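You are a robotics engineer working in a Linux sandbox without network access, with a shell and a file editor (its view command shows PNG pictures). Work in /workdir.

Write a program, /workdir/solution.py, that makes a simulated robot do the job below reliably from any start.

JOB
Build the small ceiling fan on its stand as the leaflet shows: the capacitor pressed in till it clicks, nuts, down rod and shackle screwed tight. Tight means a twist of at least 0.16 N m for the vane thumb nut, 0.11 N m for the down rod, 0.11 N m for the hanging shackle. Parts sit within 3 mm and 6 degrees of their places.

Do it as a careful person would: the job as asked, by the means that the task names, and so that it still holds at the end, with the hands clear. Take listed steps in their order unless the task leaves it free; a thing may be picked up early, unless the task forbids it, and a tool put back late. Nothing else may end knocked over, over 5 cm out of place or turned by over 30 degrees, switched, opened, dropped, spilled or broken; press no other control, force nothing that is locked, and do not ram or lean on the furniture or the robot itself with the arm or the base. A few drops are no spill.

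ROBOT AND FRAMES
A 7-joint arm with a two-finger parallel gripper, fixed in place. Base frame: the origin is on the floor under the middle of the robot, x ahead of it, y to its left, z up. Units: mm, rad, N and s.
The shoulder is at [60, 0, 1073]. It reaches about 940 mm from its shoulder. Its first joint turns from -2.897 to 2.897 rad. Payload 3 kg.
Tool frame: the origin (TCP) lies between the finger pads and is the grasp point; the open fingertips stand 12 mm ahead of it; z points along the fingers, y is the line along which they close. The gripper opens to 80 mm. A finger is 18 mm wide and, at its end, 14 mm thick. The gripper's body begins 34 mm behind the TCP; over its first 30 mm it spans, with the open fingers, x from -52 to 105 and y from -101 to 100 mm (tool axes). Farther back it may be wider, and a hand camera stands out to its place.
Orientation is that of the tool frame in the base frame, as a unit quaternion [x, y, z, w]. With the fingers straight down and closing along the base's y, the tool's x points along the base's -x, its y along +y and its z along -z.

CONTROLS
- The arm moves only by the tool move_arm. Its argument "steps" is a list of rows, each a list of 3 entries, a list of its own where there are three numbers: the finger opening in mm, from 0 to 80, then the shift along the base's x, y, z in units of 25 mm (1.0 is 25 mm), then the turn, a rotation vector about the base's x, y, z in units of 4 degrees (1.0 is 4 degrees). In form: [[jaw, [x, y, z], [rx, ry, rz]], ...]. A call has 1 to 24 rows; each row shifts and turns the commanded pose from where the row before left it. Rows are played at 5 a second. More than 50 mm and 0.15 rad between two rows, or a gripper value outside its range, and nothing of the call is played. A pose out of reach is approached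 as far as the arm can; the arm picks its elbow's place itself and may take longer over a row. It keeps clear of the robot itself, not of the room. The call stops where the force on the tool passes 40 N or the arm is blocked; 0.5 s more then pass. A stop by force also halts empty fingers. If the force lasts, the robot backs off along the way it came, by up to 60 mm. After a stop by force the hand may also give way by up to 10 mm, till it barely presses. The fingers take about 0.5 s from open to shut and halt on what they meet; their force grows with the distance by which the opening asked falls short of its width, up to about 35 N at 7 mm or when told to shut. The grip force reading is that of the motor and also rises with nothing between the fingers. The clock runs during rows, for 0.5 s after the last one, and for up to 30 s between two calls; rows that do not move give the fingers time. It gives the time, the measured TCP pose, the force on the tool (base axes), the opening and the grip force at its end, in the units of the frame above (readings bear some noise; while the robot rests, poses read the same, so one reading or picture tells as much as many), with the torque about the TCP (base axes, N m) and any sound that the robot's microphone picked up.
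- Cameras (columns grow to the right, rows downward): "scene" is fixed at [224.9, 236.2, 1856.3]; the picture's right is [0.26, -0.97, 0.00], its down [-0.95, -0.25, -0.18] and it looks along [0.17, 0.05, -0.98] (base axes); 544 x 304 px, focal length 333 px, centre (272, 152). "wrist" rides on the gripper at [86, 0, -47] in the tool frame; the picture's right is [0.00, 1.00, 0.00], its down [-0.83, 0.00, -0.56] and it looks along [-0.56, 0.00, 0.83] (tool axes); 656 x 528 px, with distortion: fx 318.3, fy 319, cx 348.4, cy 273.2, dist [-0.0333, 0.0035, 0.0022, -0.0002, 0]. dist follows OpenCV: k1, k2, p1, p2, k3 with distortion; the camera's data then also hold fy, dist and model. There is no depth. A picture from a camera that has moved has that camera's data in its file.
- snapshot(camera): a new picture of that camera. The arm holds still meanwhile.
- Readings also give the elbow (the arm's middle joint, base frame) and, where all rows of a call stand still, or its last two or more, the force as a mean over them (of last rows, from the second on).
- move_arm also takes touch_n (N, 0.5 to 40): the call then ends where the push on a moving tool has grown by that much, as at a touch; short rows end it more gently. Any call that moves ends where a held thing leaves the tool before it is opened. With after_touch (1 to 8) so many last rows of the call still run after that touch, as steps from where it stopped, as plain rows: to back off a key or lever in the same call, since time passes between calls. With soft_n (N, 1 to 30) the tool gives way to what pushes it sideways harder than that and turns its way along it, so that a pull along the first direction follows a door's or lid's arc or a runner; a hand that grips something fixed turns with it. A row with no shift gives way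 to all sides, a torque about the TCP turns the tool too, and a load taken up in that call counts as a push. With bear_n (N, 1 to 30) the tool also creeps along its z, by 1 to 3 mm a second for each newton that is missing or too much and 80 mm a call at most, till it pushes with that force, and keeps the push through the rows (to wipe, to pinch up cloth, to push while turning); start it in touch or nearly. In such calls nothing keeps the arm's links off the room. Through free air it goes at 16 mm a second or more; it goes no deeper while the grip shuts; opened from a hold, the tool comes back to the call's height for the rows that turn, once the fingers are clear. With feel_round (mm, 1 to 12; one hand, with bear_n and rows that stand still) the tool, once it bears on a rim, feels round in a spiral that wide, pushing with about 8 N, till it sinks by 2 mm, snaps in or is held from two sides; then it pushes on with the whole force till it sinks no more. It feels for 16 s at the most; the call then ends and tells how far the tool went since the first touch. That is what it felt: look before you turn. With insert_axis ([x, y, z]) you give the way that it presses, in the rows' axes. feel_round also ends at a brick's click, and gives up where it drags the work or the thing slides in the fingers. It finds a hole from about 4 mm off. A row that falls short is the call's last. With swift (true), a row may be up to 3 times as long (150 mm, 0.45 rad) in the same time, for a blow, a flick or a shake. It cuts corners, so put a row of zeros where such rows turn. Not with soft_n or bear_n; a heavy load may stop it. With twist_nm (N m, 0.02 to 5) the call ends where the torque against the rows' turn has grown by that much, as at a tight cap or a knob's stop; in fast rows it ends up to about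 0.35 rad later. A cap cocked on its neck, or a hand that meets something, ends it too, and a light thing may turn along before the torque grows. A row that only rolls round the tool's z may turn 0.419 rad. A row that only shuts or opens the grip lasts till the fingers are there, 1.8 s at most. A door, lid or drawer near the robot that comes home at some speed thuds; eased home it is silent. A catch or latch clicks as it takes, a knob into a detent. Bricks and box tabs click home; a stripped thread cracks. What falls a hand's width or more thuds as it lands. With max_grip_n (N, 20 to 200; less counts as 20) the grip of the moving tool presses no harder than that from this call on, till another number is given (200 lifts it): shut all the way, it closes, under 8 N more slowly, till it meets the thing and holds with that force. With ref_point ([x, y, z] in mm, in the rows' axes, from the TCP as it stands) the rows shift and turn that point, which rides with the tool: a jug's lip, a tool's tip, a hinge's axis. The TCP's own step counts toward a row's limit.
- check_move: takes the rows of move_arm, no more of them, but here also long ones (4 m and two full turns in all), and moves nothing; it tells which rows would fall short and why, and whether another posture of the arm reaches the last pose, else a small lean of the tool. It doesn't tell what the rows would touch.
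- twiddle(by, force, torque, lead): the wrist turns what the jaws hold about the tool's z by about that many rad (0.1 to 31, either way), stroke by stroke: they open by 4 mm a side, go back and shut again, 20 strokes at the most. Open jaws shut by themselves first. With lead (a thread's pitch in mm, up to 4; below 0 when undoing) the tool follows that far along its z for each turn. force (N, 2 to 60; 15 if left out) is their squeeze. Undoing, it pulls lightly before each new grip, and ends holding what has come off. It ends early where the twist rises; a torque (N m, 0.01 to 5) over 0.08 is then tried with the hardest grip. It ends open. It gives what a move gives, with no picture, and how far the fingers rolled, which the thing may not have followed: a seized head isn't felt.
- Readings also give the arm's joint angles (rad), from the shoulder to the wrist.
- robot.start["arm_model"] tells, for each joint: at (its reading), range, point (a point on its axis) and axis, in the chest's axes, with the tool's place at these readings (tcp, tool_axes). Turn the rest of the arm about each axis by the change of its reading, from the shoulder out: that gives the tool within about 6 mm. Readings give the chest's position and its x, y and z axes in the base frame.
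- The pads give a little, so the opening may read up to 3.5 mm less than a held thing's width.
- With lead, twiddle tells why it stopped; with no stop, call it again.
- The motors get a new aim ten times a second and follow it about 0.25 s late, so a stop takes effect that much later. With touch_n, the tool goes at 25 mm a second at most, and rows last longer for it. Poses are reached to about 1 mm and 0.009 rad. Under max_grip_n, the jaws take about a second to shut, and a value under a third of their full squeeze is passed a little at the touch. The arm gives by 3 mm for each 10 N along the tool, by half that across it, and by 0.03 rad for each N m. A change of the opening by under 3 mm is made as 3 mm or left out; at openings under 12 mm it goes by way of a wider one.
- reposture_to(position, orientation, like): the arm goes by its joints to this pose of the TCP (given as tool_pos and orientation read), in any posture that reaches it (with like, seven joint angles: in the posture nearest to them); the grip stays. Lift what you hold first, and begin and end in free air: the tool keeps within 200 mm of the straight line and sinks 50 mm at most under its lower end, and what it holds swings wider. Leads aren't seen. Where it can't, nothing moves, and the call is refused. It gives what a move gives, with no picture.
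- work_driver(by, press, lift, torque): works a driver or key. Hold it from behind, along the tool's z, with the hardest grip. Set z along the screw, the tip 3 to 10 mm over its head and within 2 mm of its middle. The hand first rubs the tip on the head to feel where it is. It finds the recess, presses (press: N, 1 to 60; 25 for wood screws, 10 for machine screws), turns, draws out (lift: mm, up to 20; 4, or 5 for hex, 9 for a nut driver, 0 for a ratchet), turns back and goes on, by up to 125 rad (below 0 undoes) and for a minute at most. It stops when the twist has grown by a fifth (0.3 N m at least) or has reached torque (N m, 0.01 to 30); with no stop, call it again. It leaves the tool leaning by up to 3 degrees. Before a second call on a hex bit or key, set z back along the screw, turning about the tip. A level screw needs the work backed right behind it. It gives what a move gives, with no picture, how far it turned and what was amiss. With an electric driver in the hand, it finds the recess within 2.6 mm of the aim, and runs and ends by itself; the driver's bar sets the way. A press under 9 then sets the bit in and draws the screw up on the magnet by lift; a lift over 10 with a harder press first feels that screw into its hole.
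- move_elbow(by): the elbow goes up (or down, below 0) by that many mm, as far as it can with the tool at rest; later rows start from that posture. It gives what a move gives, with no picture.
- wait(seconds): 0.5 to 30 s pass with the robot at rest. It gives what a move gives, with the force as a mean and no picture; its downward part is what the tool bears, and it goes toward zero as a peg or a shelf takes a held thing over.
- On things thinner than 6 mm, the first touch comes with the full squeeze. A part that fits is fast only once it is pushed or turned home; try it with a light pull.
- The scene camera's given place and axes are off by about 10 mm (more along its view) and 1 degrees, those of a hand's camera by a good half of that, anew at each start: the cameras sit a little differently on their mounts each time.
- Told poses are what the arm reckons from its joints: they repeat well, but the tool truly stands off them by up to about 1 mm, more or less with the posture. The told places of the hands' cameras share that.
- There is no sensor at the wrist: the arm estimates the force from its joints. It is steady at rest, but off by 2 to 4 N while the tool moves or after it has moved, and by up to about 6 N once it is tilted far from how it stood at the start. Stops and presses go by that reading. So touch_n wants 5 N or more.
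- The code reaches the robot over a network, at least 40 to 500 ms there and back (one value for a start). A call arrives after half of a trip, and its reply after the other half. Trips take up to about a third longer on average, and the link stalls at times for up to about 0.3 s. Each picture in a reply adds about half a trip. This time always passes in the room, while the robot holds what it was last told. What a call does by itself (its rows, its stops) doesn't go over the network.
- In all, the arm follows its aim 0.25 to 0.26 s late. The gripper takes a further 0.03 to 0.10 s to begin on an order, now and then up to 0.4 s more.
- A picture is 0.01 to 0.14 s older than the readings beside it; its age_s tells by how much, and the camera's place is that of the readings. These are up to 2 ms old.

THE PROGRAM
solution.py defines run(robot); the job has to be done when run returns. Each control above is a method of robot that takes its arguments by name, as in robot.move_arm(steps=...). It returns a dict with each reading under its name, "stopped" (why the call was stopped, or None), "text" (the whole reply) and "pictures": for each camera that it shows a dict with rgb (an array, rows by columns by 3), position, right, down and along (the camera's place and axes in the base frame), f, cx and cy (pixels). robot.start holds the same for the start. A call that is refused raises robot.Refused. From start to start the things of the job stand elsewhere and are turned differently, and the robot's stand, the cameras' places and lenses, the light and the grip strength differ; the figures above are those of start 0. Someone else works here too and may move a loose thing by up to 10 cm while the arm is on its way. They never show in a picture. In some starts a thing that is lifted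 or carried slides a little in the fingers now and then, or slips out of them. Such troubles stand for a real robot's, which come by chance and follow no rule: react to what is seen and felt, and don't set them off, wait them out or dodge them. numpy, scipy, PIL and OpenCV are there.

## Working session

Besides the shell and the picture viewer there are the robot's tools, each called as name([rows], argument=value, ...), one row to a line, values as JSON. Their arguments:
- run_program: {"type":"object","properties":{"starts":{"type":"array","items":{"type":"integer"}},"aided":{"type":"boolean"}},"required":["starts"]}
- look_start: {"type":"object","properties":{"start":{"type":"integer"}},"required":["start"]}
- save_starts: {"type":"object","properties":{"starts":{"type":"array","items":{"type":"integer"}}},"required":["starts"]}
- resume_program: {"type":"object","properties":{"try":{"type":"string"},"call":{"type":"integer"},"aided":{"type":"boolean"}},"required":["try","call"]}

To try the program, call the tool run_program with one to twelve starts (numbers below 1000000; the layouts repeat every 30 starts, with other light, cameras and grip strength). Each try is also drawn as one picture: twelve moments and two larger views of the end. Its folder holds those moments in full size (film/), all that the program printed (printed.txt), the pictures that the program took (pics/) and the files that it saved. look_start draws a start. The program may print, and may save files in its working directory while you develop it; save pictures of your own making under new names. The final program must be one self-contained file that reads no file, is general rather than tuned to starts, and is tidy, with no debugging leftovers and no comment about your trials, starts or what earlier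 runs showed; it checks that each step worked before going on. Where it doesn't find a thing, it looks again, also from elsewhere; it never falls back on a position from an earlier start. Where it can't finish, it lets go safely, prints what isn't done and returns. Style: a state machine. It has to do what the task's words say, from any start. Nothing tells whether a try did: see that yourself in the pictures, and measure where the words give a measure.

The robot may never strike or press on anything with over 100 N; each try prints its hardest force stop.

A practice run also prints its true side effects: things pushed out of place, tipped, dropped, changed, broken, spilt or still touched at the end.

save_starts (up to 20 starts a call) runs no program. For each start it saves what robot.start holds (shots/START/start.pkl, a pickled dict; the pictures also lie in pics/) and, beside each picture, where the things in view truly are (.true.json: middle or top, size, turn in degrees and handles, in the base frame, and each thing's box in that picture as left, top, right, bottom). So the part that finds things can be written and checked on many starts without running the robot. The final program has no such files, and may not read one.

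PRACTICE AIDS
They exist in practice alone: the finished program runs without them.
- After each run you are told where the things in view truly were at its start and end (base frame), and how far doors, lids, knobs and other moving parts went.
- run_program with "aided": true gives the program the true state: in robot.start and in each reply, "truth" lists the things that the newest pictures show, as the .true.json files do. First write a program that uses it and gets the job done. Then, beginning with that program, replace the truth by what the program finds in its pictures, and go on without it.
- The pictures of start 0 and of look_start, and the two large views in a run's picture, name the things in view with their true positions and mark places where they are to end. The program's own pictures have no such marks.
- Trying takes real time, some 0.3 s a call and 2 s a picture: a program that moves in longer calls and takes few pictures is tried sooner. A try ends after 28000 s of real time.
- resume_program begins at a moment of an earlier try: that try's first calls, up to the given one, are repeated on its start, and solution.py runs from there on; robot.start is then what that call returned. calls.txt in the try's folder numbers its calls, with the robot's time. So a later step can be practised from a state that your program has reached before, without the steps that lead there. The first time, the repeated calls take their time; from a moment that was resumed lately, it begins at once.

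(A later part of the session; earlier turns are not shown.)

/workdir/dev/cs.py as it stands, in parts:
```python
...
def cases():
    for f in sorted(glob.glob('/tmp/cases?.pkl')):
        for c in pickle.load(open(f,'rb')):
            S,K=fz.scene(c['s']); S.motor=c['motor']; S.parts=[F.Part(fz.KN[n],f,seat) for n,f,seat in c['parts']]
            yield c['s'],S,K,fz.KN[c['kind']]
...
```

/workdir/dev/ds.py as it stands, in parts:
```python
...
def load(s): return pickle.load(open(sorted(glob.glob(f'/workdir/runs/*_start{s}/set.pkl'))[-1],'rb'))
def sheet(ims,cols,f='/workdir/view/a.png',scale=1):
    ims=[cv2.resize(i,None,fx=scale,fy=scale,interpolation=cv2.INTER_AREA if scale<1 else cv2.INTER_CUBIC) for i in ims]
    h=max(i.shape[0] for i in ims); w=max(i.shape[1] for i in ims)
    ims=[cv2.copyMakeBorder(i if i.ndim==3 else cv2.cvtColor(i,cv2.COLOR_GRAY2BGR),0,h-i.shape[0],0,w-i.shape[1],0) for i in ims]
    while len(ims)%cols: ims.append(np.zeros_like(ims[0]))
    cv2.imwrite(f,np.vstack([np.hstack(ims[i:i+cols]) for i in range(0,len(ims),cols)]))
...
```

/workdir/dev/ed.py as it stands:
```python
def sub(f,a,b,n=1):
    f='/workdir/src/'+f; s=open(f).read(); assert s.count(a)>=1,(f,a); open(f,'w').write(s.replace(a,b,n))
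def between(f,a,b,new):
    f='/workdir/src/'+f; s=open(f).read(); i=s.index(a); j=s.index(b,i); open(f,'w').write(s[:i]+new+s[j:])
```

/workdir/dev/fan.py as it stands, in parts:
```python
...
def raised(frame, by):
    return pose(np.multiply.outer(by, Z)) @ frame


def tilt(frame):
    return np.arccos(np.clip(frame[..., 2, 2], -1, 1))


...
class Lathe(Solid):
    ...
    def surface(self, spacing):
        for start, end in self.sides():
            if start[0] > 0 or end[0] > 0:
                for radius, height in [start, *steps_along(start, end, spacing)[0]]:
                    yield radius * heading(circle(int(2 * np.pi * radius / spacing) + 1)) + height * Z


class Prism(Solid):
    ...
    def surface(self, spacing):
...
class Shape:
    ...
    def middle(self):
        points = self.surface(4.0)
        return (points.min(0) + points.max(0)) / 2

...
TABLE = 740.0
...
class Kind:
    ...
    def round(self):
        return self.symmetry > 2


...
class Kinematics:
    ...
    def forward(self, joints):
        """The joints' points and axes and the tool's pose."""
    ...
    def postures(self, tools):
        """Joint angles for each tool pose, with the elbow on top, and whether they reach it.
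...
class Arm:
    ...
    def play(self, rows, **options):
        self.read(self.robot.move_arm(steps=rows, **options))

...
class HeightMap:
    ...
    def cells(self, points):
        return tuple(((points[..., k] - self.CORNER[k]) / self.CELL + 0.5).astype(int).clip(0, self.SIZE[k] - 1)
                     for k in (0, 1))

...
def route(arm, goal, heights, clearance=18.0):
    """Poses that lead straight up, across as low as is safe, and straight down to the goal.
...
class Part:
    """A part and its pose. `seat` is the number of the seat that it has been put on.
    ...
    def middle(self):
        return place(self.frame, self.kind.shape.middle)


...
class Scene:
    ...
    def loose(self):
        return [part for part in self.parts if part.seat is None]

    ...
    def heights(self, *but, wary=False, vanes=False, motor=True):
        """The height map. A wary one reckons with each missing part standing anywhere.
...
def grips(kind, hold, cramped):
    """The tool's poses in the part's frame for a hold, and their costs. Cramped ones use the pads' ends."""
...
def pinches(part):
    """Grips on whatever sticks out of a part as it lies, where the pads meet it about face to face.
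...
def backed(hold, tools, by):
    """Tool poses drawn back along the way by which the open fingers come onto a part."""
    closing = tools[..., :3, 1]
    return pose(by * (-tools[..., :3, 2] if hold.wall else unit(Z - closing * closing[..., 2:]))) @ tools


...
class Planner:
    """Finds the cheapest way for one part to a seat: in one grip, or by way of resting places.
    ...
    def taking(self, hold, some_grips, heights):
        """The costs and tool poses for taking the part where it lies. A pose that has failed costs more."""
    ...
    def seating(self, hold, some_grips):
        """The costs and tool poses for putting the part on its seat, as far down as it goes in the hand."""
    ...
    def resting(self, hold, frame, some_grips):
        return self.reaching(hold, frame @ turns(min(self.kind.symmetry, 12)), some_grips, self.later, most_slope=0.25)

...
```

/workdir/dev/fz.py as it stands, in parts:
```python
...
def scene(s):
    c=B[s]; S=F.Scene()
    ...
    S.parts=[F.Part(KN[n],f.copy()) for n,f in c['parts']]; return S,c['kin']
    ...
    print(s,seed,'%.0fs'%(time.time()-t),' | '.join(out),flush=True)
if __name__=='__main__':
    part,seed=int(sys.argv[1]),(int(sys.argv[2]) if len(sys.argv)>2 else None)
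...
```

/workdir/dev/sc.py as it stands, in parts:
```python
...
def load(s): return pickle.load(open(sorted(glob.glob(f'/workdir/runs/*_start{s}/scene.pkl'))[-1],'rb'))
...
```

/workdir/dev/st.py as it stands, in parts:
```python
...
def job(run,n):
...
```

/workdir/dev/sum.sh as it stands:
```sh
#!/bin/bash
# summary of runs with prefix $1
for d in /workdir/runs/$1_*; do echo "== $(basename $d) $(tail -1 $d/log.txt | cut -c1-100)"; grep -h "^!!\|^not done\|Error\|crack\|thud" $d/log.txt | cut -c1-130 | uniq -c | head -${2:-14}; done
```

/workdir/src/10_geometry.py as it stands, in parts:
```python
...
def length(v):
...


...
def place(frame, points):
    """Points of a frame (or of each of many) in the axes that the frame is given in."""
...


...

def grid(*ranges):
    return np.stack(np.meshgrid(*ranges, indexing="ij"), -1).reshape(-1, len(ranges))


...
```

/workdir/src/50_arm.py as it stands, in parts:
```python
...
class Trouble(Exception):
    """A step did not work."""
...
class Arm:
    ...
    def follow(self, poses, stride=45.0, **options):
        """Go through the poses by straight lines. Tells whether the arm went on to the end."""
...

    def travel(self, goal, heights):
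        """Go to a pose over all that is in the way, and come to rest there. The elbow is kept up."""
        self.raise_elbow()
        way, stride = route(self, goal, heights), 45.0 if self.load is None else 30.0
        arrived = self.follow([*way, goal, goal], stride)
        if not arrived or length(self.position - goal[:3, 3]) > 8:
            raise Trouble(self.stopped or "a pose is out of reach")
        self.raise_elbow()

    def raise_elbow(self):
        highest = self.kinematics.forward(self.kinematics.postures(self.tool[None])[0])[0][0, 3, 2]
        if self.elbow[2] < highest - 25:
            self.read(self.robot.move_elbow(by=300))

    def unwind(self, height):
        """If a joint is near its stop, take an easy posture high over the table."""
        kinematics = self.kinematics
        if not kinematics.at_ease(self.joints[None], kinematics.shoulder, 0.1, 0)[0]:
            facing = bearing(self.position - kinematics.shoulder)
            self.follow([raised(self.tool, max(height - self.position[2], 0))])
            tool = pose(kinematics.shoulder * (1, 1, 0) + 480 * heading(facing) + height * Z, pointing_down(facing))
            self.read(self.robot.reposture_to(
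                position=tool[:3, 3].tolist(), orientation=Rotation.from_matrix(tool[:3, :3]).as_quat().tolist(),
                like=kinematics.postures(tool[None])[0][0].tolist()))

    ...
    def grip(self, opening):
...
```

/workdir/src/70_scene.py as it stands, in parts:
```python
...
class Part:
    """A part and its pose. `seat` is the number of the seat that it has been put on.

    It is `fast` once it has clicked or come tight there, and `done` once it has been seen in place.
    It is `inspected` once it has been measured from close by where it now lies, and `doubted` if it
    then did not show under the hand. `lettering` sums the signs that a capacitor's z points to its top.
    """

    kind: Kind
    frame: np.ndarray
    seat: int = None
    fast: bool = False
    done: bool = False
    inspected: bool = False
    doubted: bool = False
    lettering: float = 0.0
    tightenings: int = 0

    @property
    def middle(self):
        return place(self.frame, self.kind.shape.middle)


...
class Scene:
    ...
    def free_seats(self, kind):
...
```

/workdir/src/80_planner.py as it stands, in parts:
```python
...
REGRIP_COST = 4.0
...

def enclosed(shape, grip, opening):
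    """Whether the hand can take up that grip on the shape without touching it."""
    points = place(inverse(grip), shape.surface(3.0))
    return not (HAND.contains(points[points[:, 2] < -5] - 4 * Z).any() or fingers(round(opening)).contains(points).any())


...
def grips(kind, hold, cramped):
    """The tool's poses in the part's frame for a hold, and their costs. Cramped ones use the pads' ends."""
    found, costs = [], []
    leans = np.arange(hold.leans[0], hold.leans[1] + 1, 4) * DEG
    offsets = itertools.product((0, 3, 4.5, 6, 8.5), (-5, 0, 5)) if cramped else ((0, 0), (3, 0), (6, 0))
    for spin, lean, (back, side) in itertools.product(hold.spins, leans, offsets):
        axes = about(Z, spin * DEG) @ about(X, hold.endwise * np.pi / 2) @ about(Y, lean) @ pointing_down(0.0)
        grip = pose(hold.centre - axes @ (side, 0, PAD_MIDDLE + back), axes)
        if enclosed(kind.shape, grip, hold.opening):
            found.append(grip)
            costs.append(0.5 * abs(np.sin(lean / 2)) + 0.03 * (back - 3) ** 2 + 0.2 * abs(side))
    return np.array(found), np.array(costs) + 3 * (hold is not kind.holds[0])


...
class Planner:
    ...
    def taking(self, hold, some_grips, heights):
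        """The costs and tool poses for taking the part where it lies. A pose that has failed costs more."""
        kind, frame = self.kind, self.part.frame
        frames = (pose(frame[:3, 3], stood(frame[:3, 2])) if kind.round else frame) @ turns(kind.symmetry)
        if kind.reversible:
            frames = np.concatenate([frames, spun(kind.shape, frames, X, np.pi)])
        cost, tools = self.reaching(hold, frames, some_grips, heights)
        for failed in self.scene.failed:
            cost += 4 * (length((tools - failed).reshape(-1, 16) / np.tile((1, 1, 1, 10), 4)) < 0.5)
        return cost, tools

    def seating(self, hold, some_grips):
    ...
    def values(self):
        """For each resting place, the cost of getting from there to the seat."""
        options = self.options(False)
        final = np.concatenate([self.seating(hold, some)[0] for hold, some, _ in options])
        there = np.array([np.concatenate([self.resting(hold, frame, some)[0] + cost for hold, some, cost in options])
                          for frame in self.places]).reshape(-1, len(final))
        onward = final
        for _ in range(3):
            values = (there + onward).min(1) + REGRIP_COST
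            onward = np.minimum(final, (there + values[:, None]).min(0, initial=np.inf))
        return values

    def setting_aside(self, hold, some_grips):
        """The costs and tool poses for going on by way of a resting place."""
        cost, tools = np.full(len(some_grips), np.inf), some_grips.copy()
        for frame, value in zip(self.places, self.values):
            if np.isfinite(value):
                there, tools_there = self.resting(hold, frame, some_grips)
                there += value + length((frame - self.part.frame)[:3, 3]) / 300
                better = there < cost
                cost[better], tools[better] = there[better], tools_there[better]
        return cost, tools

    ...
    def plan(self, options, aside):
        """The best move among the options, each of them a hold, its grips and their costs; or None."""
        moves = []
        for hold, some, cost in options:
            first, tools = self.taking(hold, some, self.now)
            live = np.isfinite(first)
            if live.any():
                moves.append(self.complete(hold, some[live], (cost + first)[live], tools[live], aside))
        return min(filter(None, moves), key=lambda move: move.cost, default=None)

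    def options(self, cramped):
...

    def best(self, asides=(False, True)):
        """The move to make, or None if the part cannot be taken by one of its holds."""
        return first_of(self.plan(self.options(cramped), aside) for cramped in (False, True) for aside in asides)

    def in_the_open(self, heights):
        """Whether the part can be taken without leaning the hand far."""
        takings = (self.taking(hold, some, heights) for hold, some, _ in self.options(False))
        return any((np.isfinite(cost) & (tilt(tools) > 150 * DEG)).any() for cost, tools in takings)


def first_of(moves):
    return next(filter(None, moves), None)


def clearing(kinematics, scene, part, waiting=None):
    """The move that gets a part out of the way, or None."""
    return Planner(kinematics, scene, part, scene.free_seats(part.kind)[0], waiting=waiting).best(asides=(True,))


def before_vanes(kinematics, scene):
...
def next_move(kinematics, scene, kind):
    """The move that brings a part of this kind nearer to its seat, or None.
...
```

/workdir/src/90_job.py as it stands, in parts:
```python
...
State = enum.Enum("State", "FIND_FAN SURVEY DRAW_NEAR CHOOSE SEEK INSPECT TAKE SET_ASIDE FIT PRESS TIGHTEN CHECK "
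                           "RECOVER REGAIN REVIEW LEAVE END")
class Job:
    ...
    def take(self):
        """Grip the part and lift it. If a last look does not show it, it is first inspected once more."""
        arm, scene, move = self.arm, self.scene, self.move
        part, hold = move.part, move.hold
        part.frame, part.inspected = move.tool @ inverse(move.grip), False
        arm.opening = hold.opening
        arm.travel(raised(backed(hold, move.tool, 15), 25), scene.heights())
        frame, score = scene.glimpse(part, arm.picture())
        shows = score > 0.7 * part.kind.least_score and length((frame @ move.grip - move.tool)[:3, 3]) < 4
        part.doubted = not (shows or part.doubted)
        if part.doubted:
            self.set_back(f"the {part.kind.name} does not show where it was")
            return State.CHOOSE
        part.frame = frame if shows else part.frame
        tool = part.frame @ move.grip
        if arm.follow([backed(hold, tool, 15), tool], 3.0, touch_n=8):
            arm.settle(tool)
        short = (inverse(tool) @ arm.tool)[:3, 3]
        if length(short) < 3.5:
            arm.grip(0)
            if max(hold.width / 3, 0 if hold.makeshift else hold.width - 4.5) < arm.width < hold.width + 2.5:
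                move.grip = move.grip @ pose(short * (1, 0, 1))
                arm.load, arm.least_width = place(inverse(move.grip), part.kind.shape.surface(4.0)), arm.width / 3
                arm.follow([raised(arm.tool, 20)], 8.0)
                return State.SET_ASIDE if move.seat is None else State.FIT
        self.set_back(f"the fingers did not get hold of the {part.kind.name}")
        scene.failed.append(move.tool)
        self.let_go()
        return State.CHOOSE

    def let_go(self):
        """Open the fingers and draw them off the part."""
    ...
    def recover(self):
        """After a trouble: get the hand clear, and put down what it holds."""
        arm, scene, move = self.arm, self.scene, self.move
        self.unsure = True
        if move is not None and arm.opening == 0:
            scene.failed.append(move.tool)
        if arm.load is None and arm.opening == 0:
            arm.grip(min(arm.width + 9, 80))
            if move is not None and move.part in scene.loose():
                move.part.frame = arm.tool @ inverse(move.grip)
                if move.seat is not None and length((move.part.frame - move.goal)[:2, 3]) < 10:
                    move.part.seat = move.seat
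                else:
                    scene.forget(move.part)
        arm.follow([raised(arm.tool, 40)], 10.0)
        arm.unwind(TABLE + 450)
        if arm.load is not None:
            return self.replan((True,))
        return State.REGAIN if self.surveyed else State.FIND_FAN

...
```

```bash
cd /workdir; dev/sum.sh 025 20; grep -c SEEK runs/025*/log.txt runs/024*/log.txt | tr '\n' ' '; grep -h "TAKE\|SEEK\|!!" runs/025_start42/log.txt | cut -c1-110; grep -h "TAKE\|SEEK\|!!" runs/024_start40/log.txt | cut -c1-110
```

```text
== 025_start41 END setbacks 0 calls 549 cpu 80 MB 342 done 12
== 025_start42 END setbacks 5 calls 784 cpu 148 MB 340 done 12
      2 !! the thumb nut does not show where it was
      1 !! set_aside: the part has slipped out of the fingers
      1 !! the capacitor does not show where it was
      1 !! the fingers did not get hold of the capacitor
== 025_start43 END setbacks 1 calls 523 cpu 78 MB 321 done 12
      1 !! the ceiling canopy has slid in the fingers
== 025_start44 END setbacks 2 calls 634 cpu 102 MB 332 done 12
      1 !! fit: the part has slipped out of the fingers
      1 !! the thumb nut has slid in the fingers
== 025_start59 END setbacks 0 calls 522 cpu 77 MB 338 done 12
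== 025_start68 END setbacks 3 calls 625 cpu 106 MB 333 done 12
      1 !! the fingers did not get hold of the thumb nut
      1 !! fit: the part has slipped out of the fingers
      1 !! the thumb nut has slid in the fingers
runs/025_start41/log.txt:0 runs/025_start42/log.txt:3 runs/025_start43/log.txt:0 runs/025_start44/log.txt:1 runs/025_start59/log.txt:0 runs/025_start68/log.txt:1 runs/024_start39/log.txt:7 runs/024_start40/log.txt:0 runs/024_start52/log.txt:0 runs/024_start56/log.txt:0 runs/024_start63/log.txt:3 runs/024_start66/log.txt:0 44 t=142 cpu=35 TAKE vane [241. 490. 766.] t0 H0 lean 12/12 cost 1.5 seat 2 let 0
77 t=207 cpu=38 TAKE vane [181. 550. 766.] t0 H0 lean 0/0 cost 3.9 seat 0 let 0
111 t=283 cpu=41 TAKE vane [121. 611. 766.] t0 H0 lean 12/12 cost 0.7 seat 1 let 0
142 t=346 cpu=44 TAKE thumb nut [611. 223. 755.] t0 H0 lean 8/8 cost 0.8 seat 2 let 0
185 t=605 cpu=48 TAKE thumb nut [493. 137. 750.] t43 H0 lean 27/16 cost 3.6 seat 0 let 0
!! the thumb nut does not show where it was
190 t=619 cpu=49 SEEK 
212 t=683 cpu=62 TAKE thumb nut [493. 233. 747.] t0 H0 lean 32/32 cost 1.8 seat 0 let 0
!! the thumb nut does not show where it was
222 t=710 cpu=64 TAKE thumb nut [493. 233. 747.] t0 H0 lean 28/28 cost 1.5 seat 0 let 0
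264 t=925 cpu=68 TAKE thumb nut [475.  73. 751.] t50 H0 lean 12/52 cost 6.8 seat 1 let 0
308 t=1145 cpu=72 TAKE capacitor [518.  60. 758.] t90 H0 lean 42/48 cost 9.7 seat None let 23
!! set_aside: the part has slipped out of the fingers
330 t=1196 cpu=73 SEEK 
349 t=1250 cpu=87 TAKE capacitor [360. 207. 750.] t90 H2 lean 35/35 cost 17.1 seat None let 105
!! the capacitor does not show where it was
359 t=1284 cpu=96 TAKE capacitor [360. 207. 750.] t90 H2 lean 35/35 cost 17.2 seat None let 153
383 t=1343 cpu=97 SEEK 
405 t=1401 cpu=104 TAKE capacitor [533. 136. 758.] t90 H0 lean 42/48 cost 9.5 seat None let 31
!! the fingers did not get hold of the capacitor
426 t=1445 cpu=107 TAKE capacitor [533. 136. 758.] t90 H0 lean 18/18 cost 12.1 seat None let 46
446 t=1485 cpu=111 TAKE capacitor [531. 132. 758.] t90 H0 lean 18/18 cost 12.1 seat None let 64
466 t=1524 cpu=113 TAKE capacitor [531. 132. 758.] t90 H0 lean 18/18 cost 12.1 seat None let 76
486 t=1564 cpu=117 TAKE capacitor [532. 132. 758.] t90 H0 lean 18/18 cost 12.1 seat None let 84
506 t=1604 cpu=120 TAKE capacitor [531. 132. 758.] t90 H0 lean 18/18 cost 12.1 seat None let 88
526 t=1644 cpu=124 TAKE capacitor [534. 130. 758.] t90 H0 lean 42/48 cost 8.8 seat None let 95
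553 t=1706 cpu=126 TAKE capacitor [526. 338. 828.] t1 H0 lean 8/8 cost 0.1 seat 0 let 95
583 t=1765 cpu=129 TAKE down rod [759.  95. 832.] t0 H0 lean 0/0 cost 0.0 seat 0 let 0
624 t=1980 cpu=132 TAKE motor canopy [701. 161. 782.] t0 H0 lean 4/4 cost 3.2 seat 0 let 0
654 t=2039 cpu=135 TAKE sleeve [587.  71. 763.] t0 H0 lean 16/16 cost 3.1 seat 0 let 0
685 t=2104 cpu=137 TAKE ceiling canopy [639.  -4. 771.] t0 H0 lean 8/8 cost 2.3 seat 0 let 0
717 t=2170 cpu=143 TAKE shackle [823.  96. 757.] t90 H2 lean 4/26 cost 12.7 seat None let 0
740 t=2223 cpu=145 TAKE shackle [657. 147. 761.] t90 H0 lean 42/48 cost 3.1 seat 0 let 0
43 t=148 cpu=41 TAKE vane [258. 495. 766.] t0 H0 lean 12/12 cost 1.5 seat 2 let 0
75 t=215 cpu=45 TAKE vane [194. 551. 766.] t0 H0 lean 0/0 cost 3.9 seat 0 let 0
109 t=294 cpu=48 TAKE vane [130. 607. 766.] t0 H0 lean 12/12 cost 0.7 seat 1 let 0
139 t=359 cpu=51 TAKE thumb nut [638. 228. 755.] t0 H0 lean 12/12 cost 0.5 seat 2 let 0
179 t=582 cpu=55 TAKE thumb nut [611. 122. 755.] t0 H0 lean 20/20 cost 3.4 seat 0 let 0
224 t=932 cpu=58 TAKE thumb nut [463.  82. 749.] t16 H0 lean 40/24 cost 3.5 seat 1 let 0
278 t=1196 cpu=64 TAKE capacitor [494.  18. 750.] t90 H0 lean 14/14 cost 15.6 seat None let 5
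305 t=1260 cpu=67 TAKE capacitor [260. 588. 757.] t91 H0 lean 19/18 cost 10.8 seat None let 9
326 t=1308 cpu=71 TAKE capacitor [261. 588. 757.] t92 H0 lean 16/14 cost 9.9 seat None let 9
346 t=1350 cpu=75 TAKE capacitor [261. 588. 756.] t92 H0 lean 16/14 cost 9.9 seat None let 9
366 t=1392 cpu=78 TAKE capacitor [262. 588. 756.] t92 H0 lean 16/14 cost 9.9 seat None let 9
386 t=1434 cpu=82 TAKE capacitor [261. 588. 756.] t92 H0 lean 16/14 cost 9.9 seat None let 9
406 t=1477 cpu=86 TAKE capacitor [261. 587. 757.] t93 H0 lean 17/14 cost 9.9 seat None let 9
426 t=1521 cpu=89 TAKE capacitor [261. 588. 757.] t92 H0 lean 16/14 cost 9.9 seat None let 9
446 t=1564 cpu=93 TAKE capacitor [260. 588. 757.] t92 H0 lean 16/14 cost 9.9 seat None let 9
466 t=1608 cpu=97 TAKE capacitor [260. 588. 757.] t92 H0 lean 16/14 cost 9.9 seat None let 9
486 t=1650 cpu=101 TAKE capacitor [261. 587. 757.] t92 H0 lean 16/14 cost 9.9 seat None let 9
506 t=1692 cpu=104 TAKE capacitor [261. 588. 757.] t92 H0 lean 16/14 cost 9.9 seat None let 9
527 t=1736 cpu=107 TAKE capacitor [260. 588. 757.] t92 H0 lean 16/14 cost 9.9 seat None let 9
547 t=1777 cpu=110 TAKE capacitor [261. 588. 757.] t92 H0 lean 16/14 cost 9.9 seat None let 9
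567 t=1818 cpu=114 TAKE capacitor [261. 588. 757.] t92 H0 lean 16/14 cost 9.9 seat None let 9
587 t=1860 cpu=116 TAKE capacitor [262. 588. 758.] t90 H0 lean 42/48 cost 5.5 seat 0 let 9
618 t=1931 cpu=120 TAKE down rod [759.  95. 832.] t0 H0 lean 0/0 cost 0.0 seat 0 let 0
662 t=2151 cpu=124 TAKE motor canopy [681. 154. 782.] t0 H0 lean 4/4 cost 3.2 seat 0 let 0
693 t=2216 cpu=127 TAKE sleeve [812.  53. 754.] t90 H0 lean 34/56 cost 9.0 seat 0 let 0
727 t=2293 cpu=129 TAKE ceiling canopy [618. -58. 772.] t0 H0 lean 12/12 cost 2.3 seat 0 let 0
756 t=2358 cpu=133 TAKE shackle [610.  59. 761.] t90 H0 lean 42/48 cost 2.9 seat 0 let 0
```

```bash
cd /workdir; grep -B4 "did not get hold" runs/025_start68/log.txt runs/025_start42/log.txt | cut -d/ -f3 | cut -c9-190; sed -n '/^308 t=/,/^405 t=/p' runs/025_start42/log.txt | cut -c1-170; cd dev; cat > t45.py <<'EOF'
from st import *
import sys
for run,n in (('024_start40',346),('025_start42',446)):
    J=job(run,n); S=J.scene; K=J.kinematics; p=J.move.part
    print(p.frame.round(2),J.move.goal.round(2))
    P=Planner(K,S,p,0); h=p.kind.holds[0]
    for cr in (False,True):
        g,c=grips(p.kind,h,cr); fin=P.seating(h,g)[0]
        t=P.taking(h,g,P.now)[0]; r=P.resting(h,J.move.goal,g)[0]
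        lean=np.degrees(np.arccos(-g[:,2,2]))
        print(cr,'seat',sorted(set(lean[np.isfinite(fin)].round()))[-3:],'take',sorted(set(lean[np.isfinite(t)].round()))[:3],'rest',sorted(set(lean[np.isfinite(r)].round()))[:3], (fin+t+c).min(), (fin+r+c).min())
EOF
OMP_NUM_THREADS=1 python t45.py
```

```text
179 t=652 cpu=45 INSPECT thumb nut [726. -22. 755.] t0
186 t=670 cpu=46 TAKE thumb nut [726. -21. 755.] t0 H0 lean 8
    seen take [0.48 0.33 0.  ] [-0.  0.  0.] score 0.85
    .189 move {'touch_n': 8} p [727.3 -20.  771.2] F [ 0.3 -1.7  0.9] T-0.16 w 33.5 j3 0.13 j7 -0.92 stopped in row 15: touch
!! the fingers did not get hold of the thumb nut

    .411 move  p [522.  124.5 798.3] F [1.1 0.6 1.4] T-0.06 w 28.4 j3 0.90 j7 2.06 out of reach, approached as far as the arm can: row 1 (row 1: joint 6, 7 at its end (1 is at the sh
    .412 move  p [521.8 124.6 795.1] F [ 1.6 -1.8 -0.5] T0.16 w 28.4 j3 0.90 j7 2.06 out of reach, approached as far as the arm can: row 1 (row 1: joint 6, 7 at its end (1 is at the 
    .413 move  p [521.9 124.8 792.2] F [-0.3 -1.2  0.3] T-0.04 w 28.4 j3 0.89 j7 2.06 out of reach, approached as far as the arm can: row 1 (row 1: joint 6, 7 at its end (1 is at the
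    .414 move  p [522.7 124.3 787.2] F [3.1 0.7 1.9] T-0.08 w 28.4 j3 0.88 j7 2.05 out of reach, approached as far as the arm can: row 1 (row 1: joint 6, 7 at its end (1 is at the sh
!! the fingers did not get hold of the capacitor
308 t=1145 cpu=72 TAKE capacitor [518.  60. 758.] t90 H0 lean 42/48 cost 9.7 seat None let 23
    seen take [ 0.23 -0.78 -0.  ] [-0.  -0.   1.3] score 0.71
    .312 move {'touch_n': 8} p [504.   61.5 765.2] F [ 3.5 -0.9  0.1] T-0.15 w 28.7 j3 -0.09 j7 -0.14 
318 t=1164 cpu=72 SET_ASIDE capacitor [519.  59. 758.] t90
    .319 move  p [515.3 147.9 838.5] F [ 2.4 -0.9  0.8] T-0.27 w 0.0 j3 0.12 j7 -1.36 stopped in row 24: the held thing left the tool
!! set_aside: the part has slipped out of the fingers
319 t=1170 cpu=72 RECOVER 
321 t=1172 cpu=72 REGAIN 
330 t=1196 cpu=73 SEEK 
343 t=1231 cpu=82 INSPECT capacitor [360. 207. 750.] t90
349 t=1250 cpu=87 TAKE capacitor [360. 207. 750.] t90 H2 lean 35/35 cost 17.1 seat None let 105
    seen take [ 0.57 -0.15 -0.  ] [ 0.  -0.  -0.3] score 0.38
!! the capacitor does not show where it was
353 t=1268 cpu=91 INSPECT capacitor [360. 207. 750.] t90
359 t=1284 cpu=96 TAKE capacitor [360. 207. 750.] t90 H2 lean 35/35 cost 17.2 seat None let 153
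    seen take [ 0.05 -0.17 -0.  ] [ 0.  -0.   0.8] score 0.38
    .363 move {'touch_n': 8} p [362.3 201.9 759.1] F [ 1.4 -0.5  2.8] T0.05 w 50.7 j3 0.38 j7 0.37 
369 t=1308 cpu=96 SET_ASIDE capacitor [360. 207. 750.] t90
    .373 move {'touch_n': 5} p [531.1 136.  771.4] F [2.2 0.3 0.9] T-0.08 w 38.4 j3 0.18 j7 -0.52 stopped in row 10: touch
375 t=1325 cpu=96 INSPECT capacitor [533. 131. 763.] t90
383 t=1343 cpu=97 SEEK 
398 t=1384 cpu=102 INSPECT capacitor [533. 136. 758.] t90
405 t=1401 cpu=104 TAKE capacitor [533. 136. 758.] t90 H0 lean 42/48 cost 9.5 seat None let 31
[[  0.02  -0.71  -0.7  274.  ]
 [ -0.04  -0.7    0.71 575.28]
 [ -1.     0.02  -0.04 757.09]
 [  0.     0.     0.     1.  ]] [[ -0.    -0.71  -0.71 273.06]
 [  0.    -0.71   0.71 575.48]
 [ -1.     0.     0.   758.15]
 [  0.     0.     0.     1.  ]]
False seat [np.float64(48.0), np.float64(52.0), np.float64(56.0)] take [np.float64(68.0), np.float64(72.0), np.float64(76.0)] rest [np.float64(44.0), np.float64(48.0), np.float64(52.0)] inf 5.0504997102102624
True seat [np.float64(48.0), np.float64(52.0), np.float64(56.0)] take [np.float64(44.0), np.float64(48.0), np.float64(52.0)] rest [np.float64(40.0), np.float64(44.0), np.float64(48.0)] 6.182573529495418 4.848089428850377
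[[  0.     0.69  -0.72 544.01]
 [  0.    -0.72  -0.69 144.54]
 [ -1.     0.    -0.   757.85]
 [  0.     0.     0.     1.  ]] [[  0.    -0.71  -0.71 545.39]
 [  0.     0.71  -0.71 143.34]
 [  1.     0.     0.   758.15]
 [  0.     0.     0.     1.  ]]
False seat [np.float64(48.0), np.float64(52.0), np.float64(56.0)] take [np.float64(48.0), np.float64(52.0), np.float64(56.0)] rest [np.float64(44.0), np.float64(48.0), np.float64(52.0)] inf 6.9655151271373565
True seat [np.float64(48.0), np.float64(52.0), np.float64(56.0)] take [np.float64(40.0), np.float64(44.0), np.float64(48.0)] rest [np.float64(40.0), np.float64(44.0), np.float64(48.0)] 7.5820071567010485 6.9655151271373565
```

```bash
cd /workdir; sed -n '/^405 t=/,/^426 t=/p' runs/025_start42/log.txt | cut -c1-140; grep -c "out of reach" runs/02[345]*/log.txt | grep -v ":0"; cd dev; cat > t45.py <<'EOF'
from st import *
J=job('025_start42',405); K=J.kinematics; m=J.move
T=np.array([J.arm.tool,raised(backed(m.hold,m.tool,15),25),m.tool]); j,ok=K.postures(T); print(K.range.T,J.arm.joints,j.round(2),K.forward(j)[0][:,3].round(),sep='\n')
for n in (419,):
    a=job('025_start42',n).arm; print(a.joints,a.elbow)
EOF
OMP_NUM_THREADS=1 python t45.py; grep -n "" ../runs/025_start42/calls.txt | sed -n '404,412p' | cut -c1-150
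```

```text
405 t=1401 cpu=104 TAKE capacitor [533. 136. 758.] t90 H0 lean 42/48 cost 9.5 seat None let 31
    .408 elbow
    seen take [ 0.15 -0.37 -0.  ] [ 0.  -0.  -0.2] score 0.69
    .410 move {'touch_n': 8} p [521.9 125.7 802.6] F [2.3 0.5 1.1] T-0.08 w 28.4 j3 0.91 j7 2.07 out of reach, approached as far as the arm 
    .411 move  p [522.  124.5 798.3] F [1.1 0.6 1.4] T-0.06 w 28.4 j3 0.90 j7 2.06 out of reach, approached as far as the arm can: row 1 (ro
    .412 move  p [521.8 124.6 795.1] F [ 1.6 -1.8 -0.5] T0.16 w 28.4 j3 0.90 j7 2.06 out of reach, approached as far as the arm can: row 1 (
    .413 move  p [521.9 124.8 792.2] F [-0.3 -1.2  0.3] T-0.04 w 28.4 j3 0.89 j7 2.06 out of reach, approached as far as the arm can: row 1 
    .414 move  p [522.7 124.3 787.2] F [3.1 0.7 1.9] T-0.08 w 28.4 j3 0.88 j7 2.05 out of reach, approached as far as the arm can: row 1 (ro
!! the fingers did not get hold of the capacitor
416 t=1420 cpu=105 INSPECT capacitor [533. 135. 758.] t90
    .417 elbow
    .425 elbow
426 t=1445 cpu=107 TAKE capacitor [533. 136. 758.] t90 H0 lean 18/18 cost 12.1 seat None let 46
runs/023_start38/log.txt:2
runs/025_start42/log.txt:7
[[-2.86 -1.73 -2.86  0.1  -2.86 -0.58 -3.65]
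 [ 2.86  1.73  2.86  3.04  2.86  3.12  2.08]]
[-0.75  0.36  0.96  2.44 -0.47  0.5  -0.76]
[[ 0.28  0.19  0.    2.46  0.15  0.45 -1.2 ]
 [ 0.25  0.34  0.    2.45  2.36  0.44  0.38]
 [ 0.24  0.46  0.    2.4   2.43  0.5   0.28]]
[[ 197.   39. 1367.]
 [ 237.   46. 1344.]
 [ 267.   50. 1320.]]
[-0.93  0.83  1.01  2.69  0.14 -0.52  2.  ] [274.1, -168.0, 1253.9]
404:404 1401.4 s move_arm
405:405 1401.6 s snapshot
406:406 1408.9 s move_arm
407:407 1411.5 s move_arm
408:408 1412.5 s move_elbow
409:409 1412.7 s snapshot
410:410 1414.1 s move_arm
411:411 1415.0 s move_arm
412:412 1415.8 s move_arm
```

```bash
cd /workdir/dev; cat > e1.py <<'EOF'
from ed import *
between('80_planner.py','    def best(self','    def in_the_open','''    def best(self):
        """The move to make, or None if the part cannot be taken by one of its holds."""
        easy, cramped = self.options(False), self.options(True)
        return (self.plan(easy, False) or cheapest([self.plan(easy, True), self.plan(cramped, False)])
                or self.plan(cramped, True))

''')
sub('80_planner.py','return min(filter(None, moves), key=lambda move: move.cost, default=None)','return cheapest(moves)')
sub('80_planner.py','''def first_of(moves):
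    return next(filter(None, moves), None)


''','')
sub('80_planner.py','''def enclosed(''','''def first_of(moves):
    return next(filter(None, moves), None)


def cheapest(moves):
    return min(filter(None, moves), key=lambda move: move.cost, default=None)


def enclosed(''')
sub('80_planner.py','''    return Planner(kinematics, scene, part, scene.free_seats(part.kind)[0], waiting=waiting).best(asides=(True,))
''','''    planner = Planner(kinematics, scene, part, scene.free_seats(part.kind)[0], waiting=waiting)
    return first_of(planner.plan(planner.options(cramped), aside=True) for cramped in (False, True))
''')
sub('80_planner.py','+ 3 * (hold is not kind.holds[0])','+ 3 * (hold is not kind.holds[0]) + 2 * cramped')
sub('80_planner.py','''        there = np.array([np.concatenate([self.resting(hold, frame, some)[0] + cost for hold, some, cost in options])
                          for frame in self.places]).reshape(-1, len(final))
''','''        there = np.array([np.concatenate([self.resting(hold, frame, some)[0] + cost for hold, some, cost in options])
                          for frame in raised(self.places, -0.7)]).reshape(-1, len(final))
''')
sub('80_planner.py','''        """The costs and tool poses for going on by way of a resting place."""
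''','''        """The costs and tool poses for going on by way of a resting place. One that was tried before costs more."""
''')
sub('80_planner.py','''                there += value + length((frame - self.part.frame)[:3, 3]) / 300
''','''                there += value + length((frame - self.part.frame)[:3, 3]) / 300
                there += REGRIP_COST * sum(alike(frame, rest, (0, 0, 1, 40)) for rest in self.part.rests)
''')
sub('80_planner.py','''        for failed in self.scene.failed:
            cost += 4 * (length((tools - failed).reshape(-1, 16) / np.tile((1, 1, 1, 10), 4)) < 0.5)
        return cost, tools
''','''        return cost + 4 * sum(alike(tools, failed, (1, 1, 1, 10)) for failed in self.scene.failed), tools
''')
sub('80_planner.py','alike(frame, rest, (0, 0, 1, 40))','alike(frame, rest, (0, 0, 1, 0.03))')
sub('80_planner.py','alike(tools, failed, (1, 1, 1, 10))','alike(tools, failed, (1, 1, 1, 0.1))')
sub('10_geometry.py','''def grid(''','''def alike(frames, other, weights):
    """Which poses are about the same as another, with a weight for each of the three axes and for the position."""
    return length(length((frames - other) * weights)) < 0.5


def grid(''')
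sub('70_scene.py','''    tightenings: int = 0
''','''    tightenings: int = 0
    rests: tuple = ()
''')
sub('70_scene.py','''sums the signs that a capacitor's z points to its top.
''','''sums the signs that a capacitor's z points to its top.
    `rests` are the poses in which it has been set aside.
''')
sub('90_job.py','''        self.let_go()
        return State.REGAIN if self.unsure''','''        self.let_go()
        move.part.rests += (move.goal,)
        return State.REGAIN if self.unsure''')
between('50_arm.py','    def travel(self','    def raise_elbow','''    def travel(self, goal, heights):
        """Go to a pose over all that is in the way, and come to rest there.

        The elbow is kept up. An empty hand whose wrist has bent over backward on the way starts anew.
        """
        for again in (False, True):
            if again:
                self.unwind()
            self.raise_elbow()
            arrived = self.follow([*route(self, goal, heights), goal, goal], 45.0 if self.load is None else 30.0)
            if not arrived or self.load is not None or self.joints[5] > 0:
                break
        if not arrived or length(self.position - goal[:3, 3]) > 8:
            raise Trouble(self.stopped or "a pose is out of reach")
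        self.raise_elbow()

''')
sub('50_arm.py','highest - 25','highest - 14')
sub('50_arm.py','def unwind(self, height):','def unwind(self, height=TABLE + 450):')
sub('90_job.py','arm.unwind(TABLE + 450)','arm.unwind()')
EOF
python e1.py; cd ..; python build.py dev/wrap.py; cd dev; cat > t45.py <<'EOF'
from st import *
for run,n in (('024_start40',346),('025_start42',446),('024_start40',278)):
    J=job(run,n); S=J.scene; K=J.kinematics; p=J.move.part
    m=next_move(K,S,p.kind); print(m.seat,m.cost,m.goal[:3,3],m.grip[:3,3])
EOF
export OMP_NUM_THREADS=1; python t45.py;  python bases.py | cut -c1-120; (timeout 500 python fz.py 0 > f0.txt & timeout 500 python fz.py 1 > f1.txt; wait); cat f0.txt f1.txt | awk '{n=gsub(/>/,">"); print $1,$3,n,($0~/FAIL/)?"FAIL":""}' | tr '\n' ';'; grep -h "^9 \|^10 \|^22 \|^26 \|^29 " f0.txt f1.txt
```

```text
0 8.182573529495418 [506.56 411.82 812.  ] [-9.85  0.   30.  ]
0 9.58200715670105 [525.94 427.86 812.  ] [-11.22   0.    32.6 ]
None 16.894578968577385 [148.71 671.02 758.15] [ 8.34  0.   23.63]
[0, 1, 2, 3, 4, 5, 6, 7, 8, 9, 10, 11, 12, 13, 14, 15, 16, 17, 18, 19, 20, 21, 22, 23, 24, 25, 26, 27, 28, 29] [236, 384
0 19s 2 ;2 9s 4 ;4 7s 3 ;6 9s 4 ;8 8s 3 ;10 4s 1 ;12 8s 3 ;14 6s 2 ;16 7s 2 ;18 6s 2 ;20 4s 1 ;22 8s 1 ;24 10s 4 ;26 7s 2 ;28 6s 2 ;1 13s 1 ;3 8s 2 ;5 7s 3 ;7 4s 1 ;9 9s 3 ;11 6s 2 ;13 5s 1 ;15 9s 3 ;17 8s 3 ;19 5s 2 ;21 7s 3 ;23 12s 5 ;25 5s 1 ;27 4s 1 ;29 5s 0 ;10 None 4s shift 0 | cap>(514,323,830 t0) 34/56 | sle 34/56 | sha 42/48
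22 None 8s shift 0 | cap 54/36 | cei 16/40 | shaH3>(657,147,761 t90) 28/35 | sha 50/40
26 None 7s shift 33 | mot>(814,-9,774 t0) 4/4 | thu 32/32 | cap>(639,166,758 t90) 22/22 | cap 46/44 | sha 42/48
9 None 9s shift 44 | thu 12/56 | cap>(609,275,758 t90) 2/2 | cap>(574,459,830 t0) 38/52 | shaH3>(766,216,773 t0) 31/43
29 None 5s shift 0 | cap 48/44 | sle 37/56 | sha 38/56
```

```bash
cd /workdir/dev; export OMP_NUM_THREADS=1; (timeout 570 python fz.py 0 1 > f0.txt 2>&1 & timeout 570 python fz.py 1 1 > f1.txt 2>&1; wait); cat f0.txt f1.txt | wc -l; cat f0.txt f1.txt | grep -o "[a-z]*DROP" | sort | uniq -c | tr '\n' ' '; echo; cat f0.txt f1.txt | grep -o "^[0-9]* \|[a-z]*DROP([^)]*) | \*\*FAIL [a-z ]*\|\*\*FAIL [a-z ]*\|Error.*" | tr '\n' ' '
```

```text
30
     17 capDROP      22 ceiDROP      19 dowDROP      17 motDROP      21 shaDROP      23 sleDROP      21 thuDROP      23 vanDROP 
0  2  4  6  vanDROP(447,588,747 t0) | **FAIL vane 8  thuDROP(700,300,747 t180) | **FAIL thumb nut 10  12  14  thuDROP(434,494,747 t180) | **FAIL thumb nut capDROP(492,513,750 t90) | **FAIL capacitor dowDROP(551,511,757 t90) | **FAIL down rod 16  thuDROP(614,383,747 t180) | **FAIL thumb nut 18  vanDROP(596,116,746 t0) | **FAIL vane thuDROP(682,157,747 t180) | **FAIL thumb nut dowDROP(665,-227,757 t90) | **FAIL down rod 20  thuDROP(675,440,747 t0) | **FAIL thumb nut dowDROP(648,335,757 t90) | **FAIL down rod 22  24  vanDROP(432,492,747 t0) | **FAIL vane 26  **FAIL thumb nut 28  dowDROP(859,252,757 t90) | **FAIL down rod 1  dowDROP(550,318,757 t90) | **FAIL down rod 3  5  thuDROP(627,297,747 t180) | **FAIL thumb nut 7  9  vanDROP(387,614,746 t0) | **FAIL vane 11  13  15  vanDROP(384,534,754 t0) | **FAIL vane 17  19  dowDROP(719,289,756 t90) | **FAIL down rod 21  vanDROP(428,554,749 t0) | **FAIL vane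 23  25  **FAIL thumb nut 27  29  
```

```bash
cd /workdir/dev; export OMP_NUM_THREADS=1; cat > fc.py <<'EOF'
# collect failing fuzz cases
import sys,pickle,fz,fan as F,numpy as np
part=int(sys.argv[1]); out=[]
def hook(S,K,k):
    out.append(dict(s=s,seed=seed,kind=k.name,motor=S.motor,parts=[(p.kind.name,p.frame.copy(),p.seat) for p in S.parts])); pickle.dump(out,open(f'fc{part}.pkl','wb'))
for seed in map(int,sys.argv[2:]):
    for s in sorted(fz.B)[part::2]: fz.play(s,seed*100+s,hook)
EOF
cat > fl.py <<'EOF'
import pickle,fz,cv2,numpy as np
from fan import *
import fan as F
C=pickle.load(open('/workdir/dev/cases.pkl','rb'))
def case(i):
    c=C[i]; S,K=fz.scene(c['s']); S.motor=c['motor']; S.parts=[Part(fz.KN[n],f.copy(),s) for n,f,s in c['parts']]; return S,K,fz.KN[c['kind']]
def top(S,k,label='',centre=None,half=300,extra=()):
    H=S.heights(); c=np.array(H.cells(S.motor[:3,3]*.8 if centre is None else centre)); n=half//2
    t=np.pad(H.tops,200,mode='edge')[c[0]+200-n:c[0]+200+n,c[1]+200-n:c[1]+200+n]
    im=cv2.applyColorMap((np.sqrt(np.clip((t-740)/170,0,1))*255).astype(np.uint8),cv2.COLORMAP_VIRIDIS)
    for pts,col in [(place(p.frame,p.kind.shape.surface(3.0)),(0,0,255)) for p in S.loose() if p.kind is k]+list(extra):
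        u,v=H.cells(pts); u=u-c[0]+n; v=v-c[1]+n; ok=(u>=0)&(v>=0)&(u<2*n)&(v<2*n); im[u[ok],v[ok]]=col
    im=np.ascontiguousarray(im[::-1,::-1]); cv2.putText(im,label,(3,14),0,.5,(255,255,255)); return im
def sheet(ims,w=6):
    ims=ims+[ims[0]*0]*(-len(ims)%w); cv2.imwrite('/workdir/view/a.png',np.vstack([np.hstack(ims[i:i+w]) for i in range(0,len(ims),w)]))
if __name__=='__main__':
    ims=[]
    for i in range(len(C)):
        S,K,k=case(i); ims.append(top(S,k,'%d L%d %s'%(i,C[i]['s'],k.name),S.motor[:3,3]-(0,110,0),270))
    sheet(ims)
EOF
(timeout 560 python fc.py 0 1 > f0.txt 2>&1 & timeout 560 python fc.py 1 1 > f1.txt 2>&1; wait); python -c "
import pickle;c=pickle.load(open('fc0.pkl','rb'))+pickle.load(open('fc1.pkl','rb'));c.sort(key=lambda a:a['kind']);pickle.dump(c,open('cases.pkl','wb'));print(len(c))"; python fl.py
```

```text
21
```

View /workdir/view/a.png

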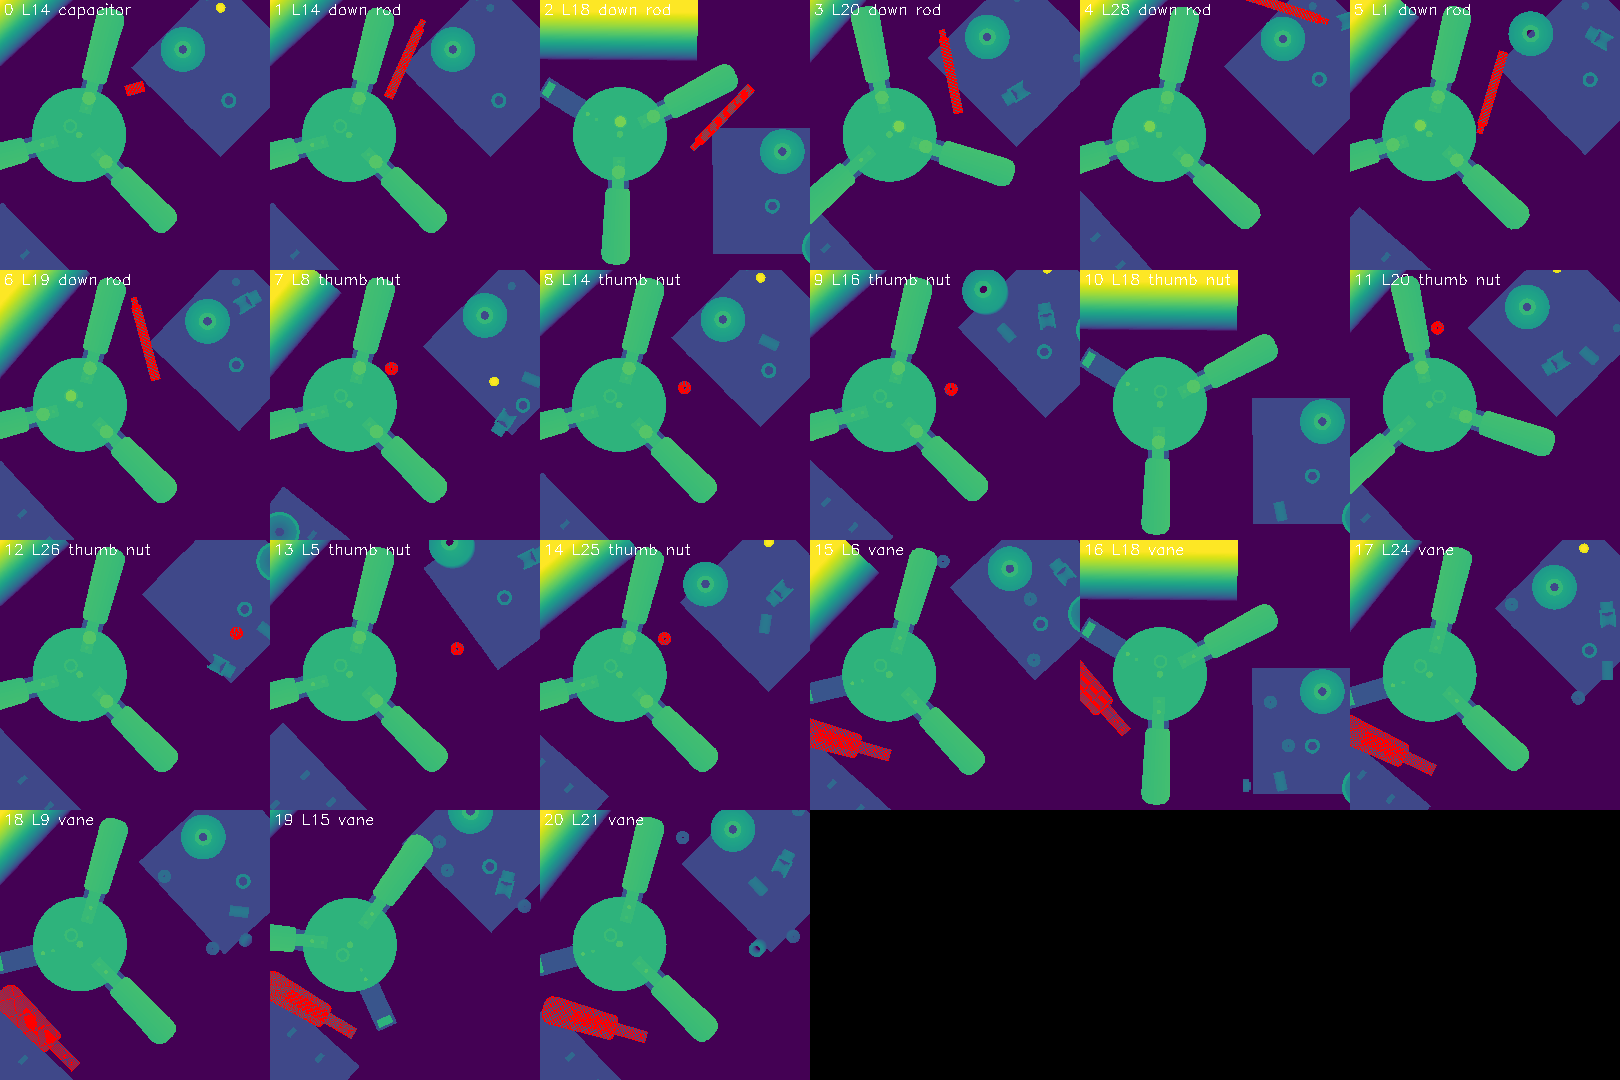

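```bash
cd /workdir/dev; export OMP_NUM_THREADS=1; cat > t46.py <<'EOF'
from fl import *
import sys
for i in range(int(sys.argv[1]),len(C),2):
    S,K,k=case(i)
    for p in [p for p in S.loose() if p.kind is k][-1:]:
        P=Planner(K,S,p,S.free_seats(k)[0]); P2=Planner(K,S,p,S.free_seats(k)[0],gone=S.loose())
        n=lambda P,o:[int(np.isfinite(P.taking(h,g,P.now)[0]).sum()) for h,g,c in o]
        print(i,k.name,len([q for q in S.loose() if q.kind is k]),p.middle.round(),'t%.0f'%np.degrees(tilt(p.frame)),'take',n(P,P.options(True)),'alone',n(P2,P.options(True)),'pinch',sum(n(P,pinches(p))) if not k.round else '-','places',len(P.places),'finite',np.isfinite(P.values).sum(),flush=True)
EOF
(python t46.py 0 > f0.txt 2>&1 & python t46.py 1 > f1.txt 2>&1; wait); cat f0.txt f1.txt | sort -n
```

```text
0 capacitor 1 [492. 513. 750.] t90 take [0, 0] alone [0, 0] pinch - places 39 finite 39
1 down rod 1 [551. 511. 757.] t90 take [0, 0, 0] alone [0, 0, 0] pinch - places 22 finite 3
2 down rod 1 [ 665. -227.  757.] t90 take [0, 0, 0] alone [0, 0, 0] pinch - places 23 finite 4
3 down rod 1 [648. 335. 757.] t90 take [0, 0, 0] alone [194, 7, 0] pinch - places 22 finite 4
4 down rod 1 [859. 252. 757.] t90 take [0, 0, 0] alone [0, 0, 0] pinch - places 18 finite 16
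5 down rod 1 [550. 318. 757.] t90 take [0, 4, 0] alone [0, 4, 0] pinch - places 23 finite 4
6 down rod 1 [719. 289. 756.] t90 take [0, 0, 0] alone [0, 0, 0] pinch - places 25 finite 4
7 thumb nut 1 [700. 300. 747.] t180 take [0, 0] alone [0, 0] pinch - places 43 finite 39
8 thumb nut 1 [434. 494. 747.] t180 take [11, 0] alone [13, 0] pinch - places 43 finite 39
9 thumb nut 1 [614. 383. 747.] t180 take [14, 0] alone [14, 0] pinch - places 43 finite 39
10 thumb nut 1 [682. 157. 747.] t180 take [13, 0] alone [13, 0] pinch - places 43 finite 39
11 thumb nut 1 [675. 440. 747.] t0 take [0, 0] alone [0, 0] pinch - places 39 finite 39
12 thumb nut 1 [666. 190. 755.] t180 take [42, 0] alone [46, 0] pinch - places 43 finite 39
13 thumb nut 1 [627. 297. 747.] t180 take [44, 0] alone [44, 0] pinch - places 43 finite 39
14 thumb nut 1 [601. 268. 747.] t0 take [0, 0] alone [0, 0] pinch - places 39 finite 39
15 vane 1 [447. 588. 747.] t0 take [0, 0, 0, 0, 0] alone [0, 0, 0, 0, 0] pinch 0 places 3 finite 3
16 vane 1 [596. 116. 746.] t0 take [0, 0, 0, 0, 0] alone [0, 0, 0, 0, 0] pinch 0 places 3 finite 3
17 vane 1 [432. 492. 747.] t0 take [0, 0, 0, 0, 0] alone [0, 0, 0, 0, 0] pinch 0 places 3 finite 3
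18 vane 1 [387. 614. 746.] t0 take [0, 0, 0, 0, 0] alone [0, 0, 0, 0, 0] pinch 0 places 3 finite 3
19 vane 1 [384. 534. 754.] t0 take [0, 0, 0, 0, 0] alone [0, 0, 0, 0, 0] pinch 0 places 3 finite 3
20 vane 1 [428. 554. 749.] t0 take [0, 0, 0, 0, 0] alone [0, 0, 0, 0, 0] pinch 0 places 3 finite 3
```

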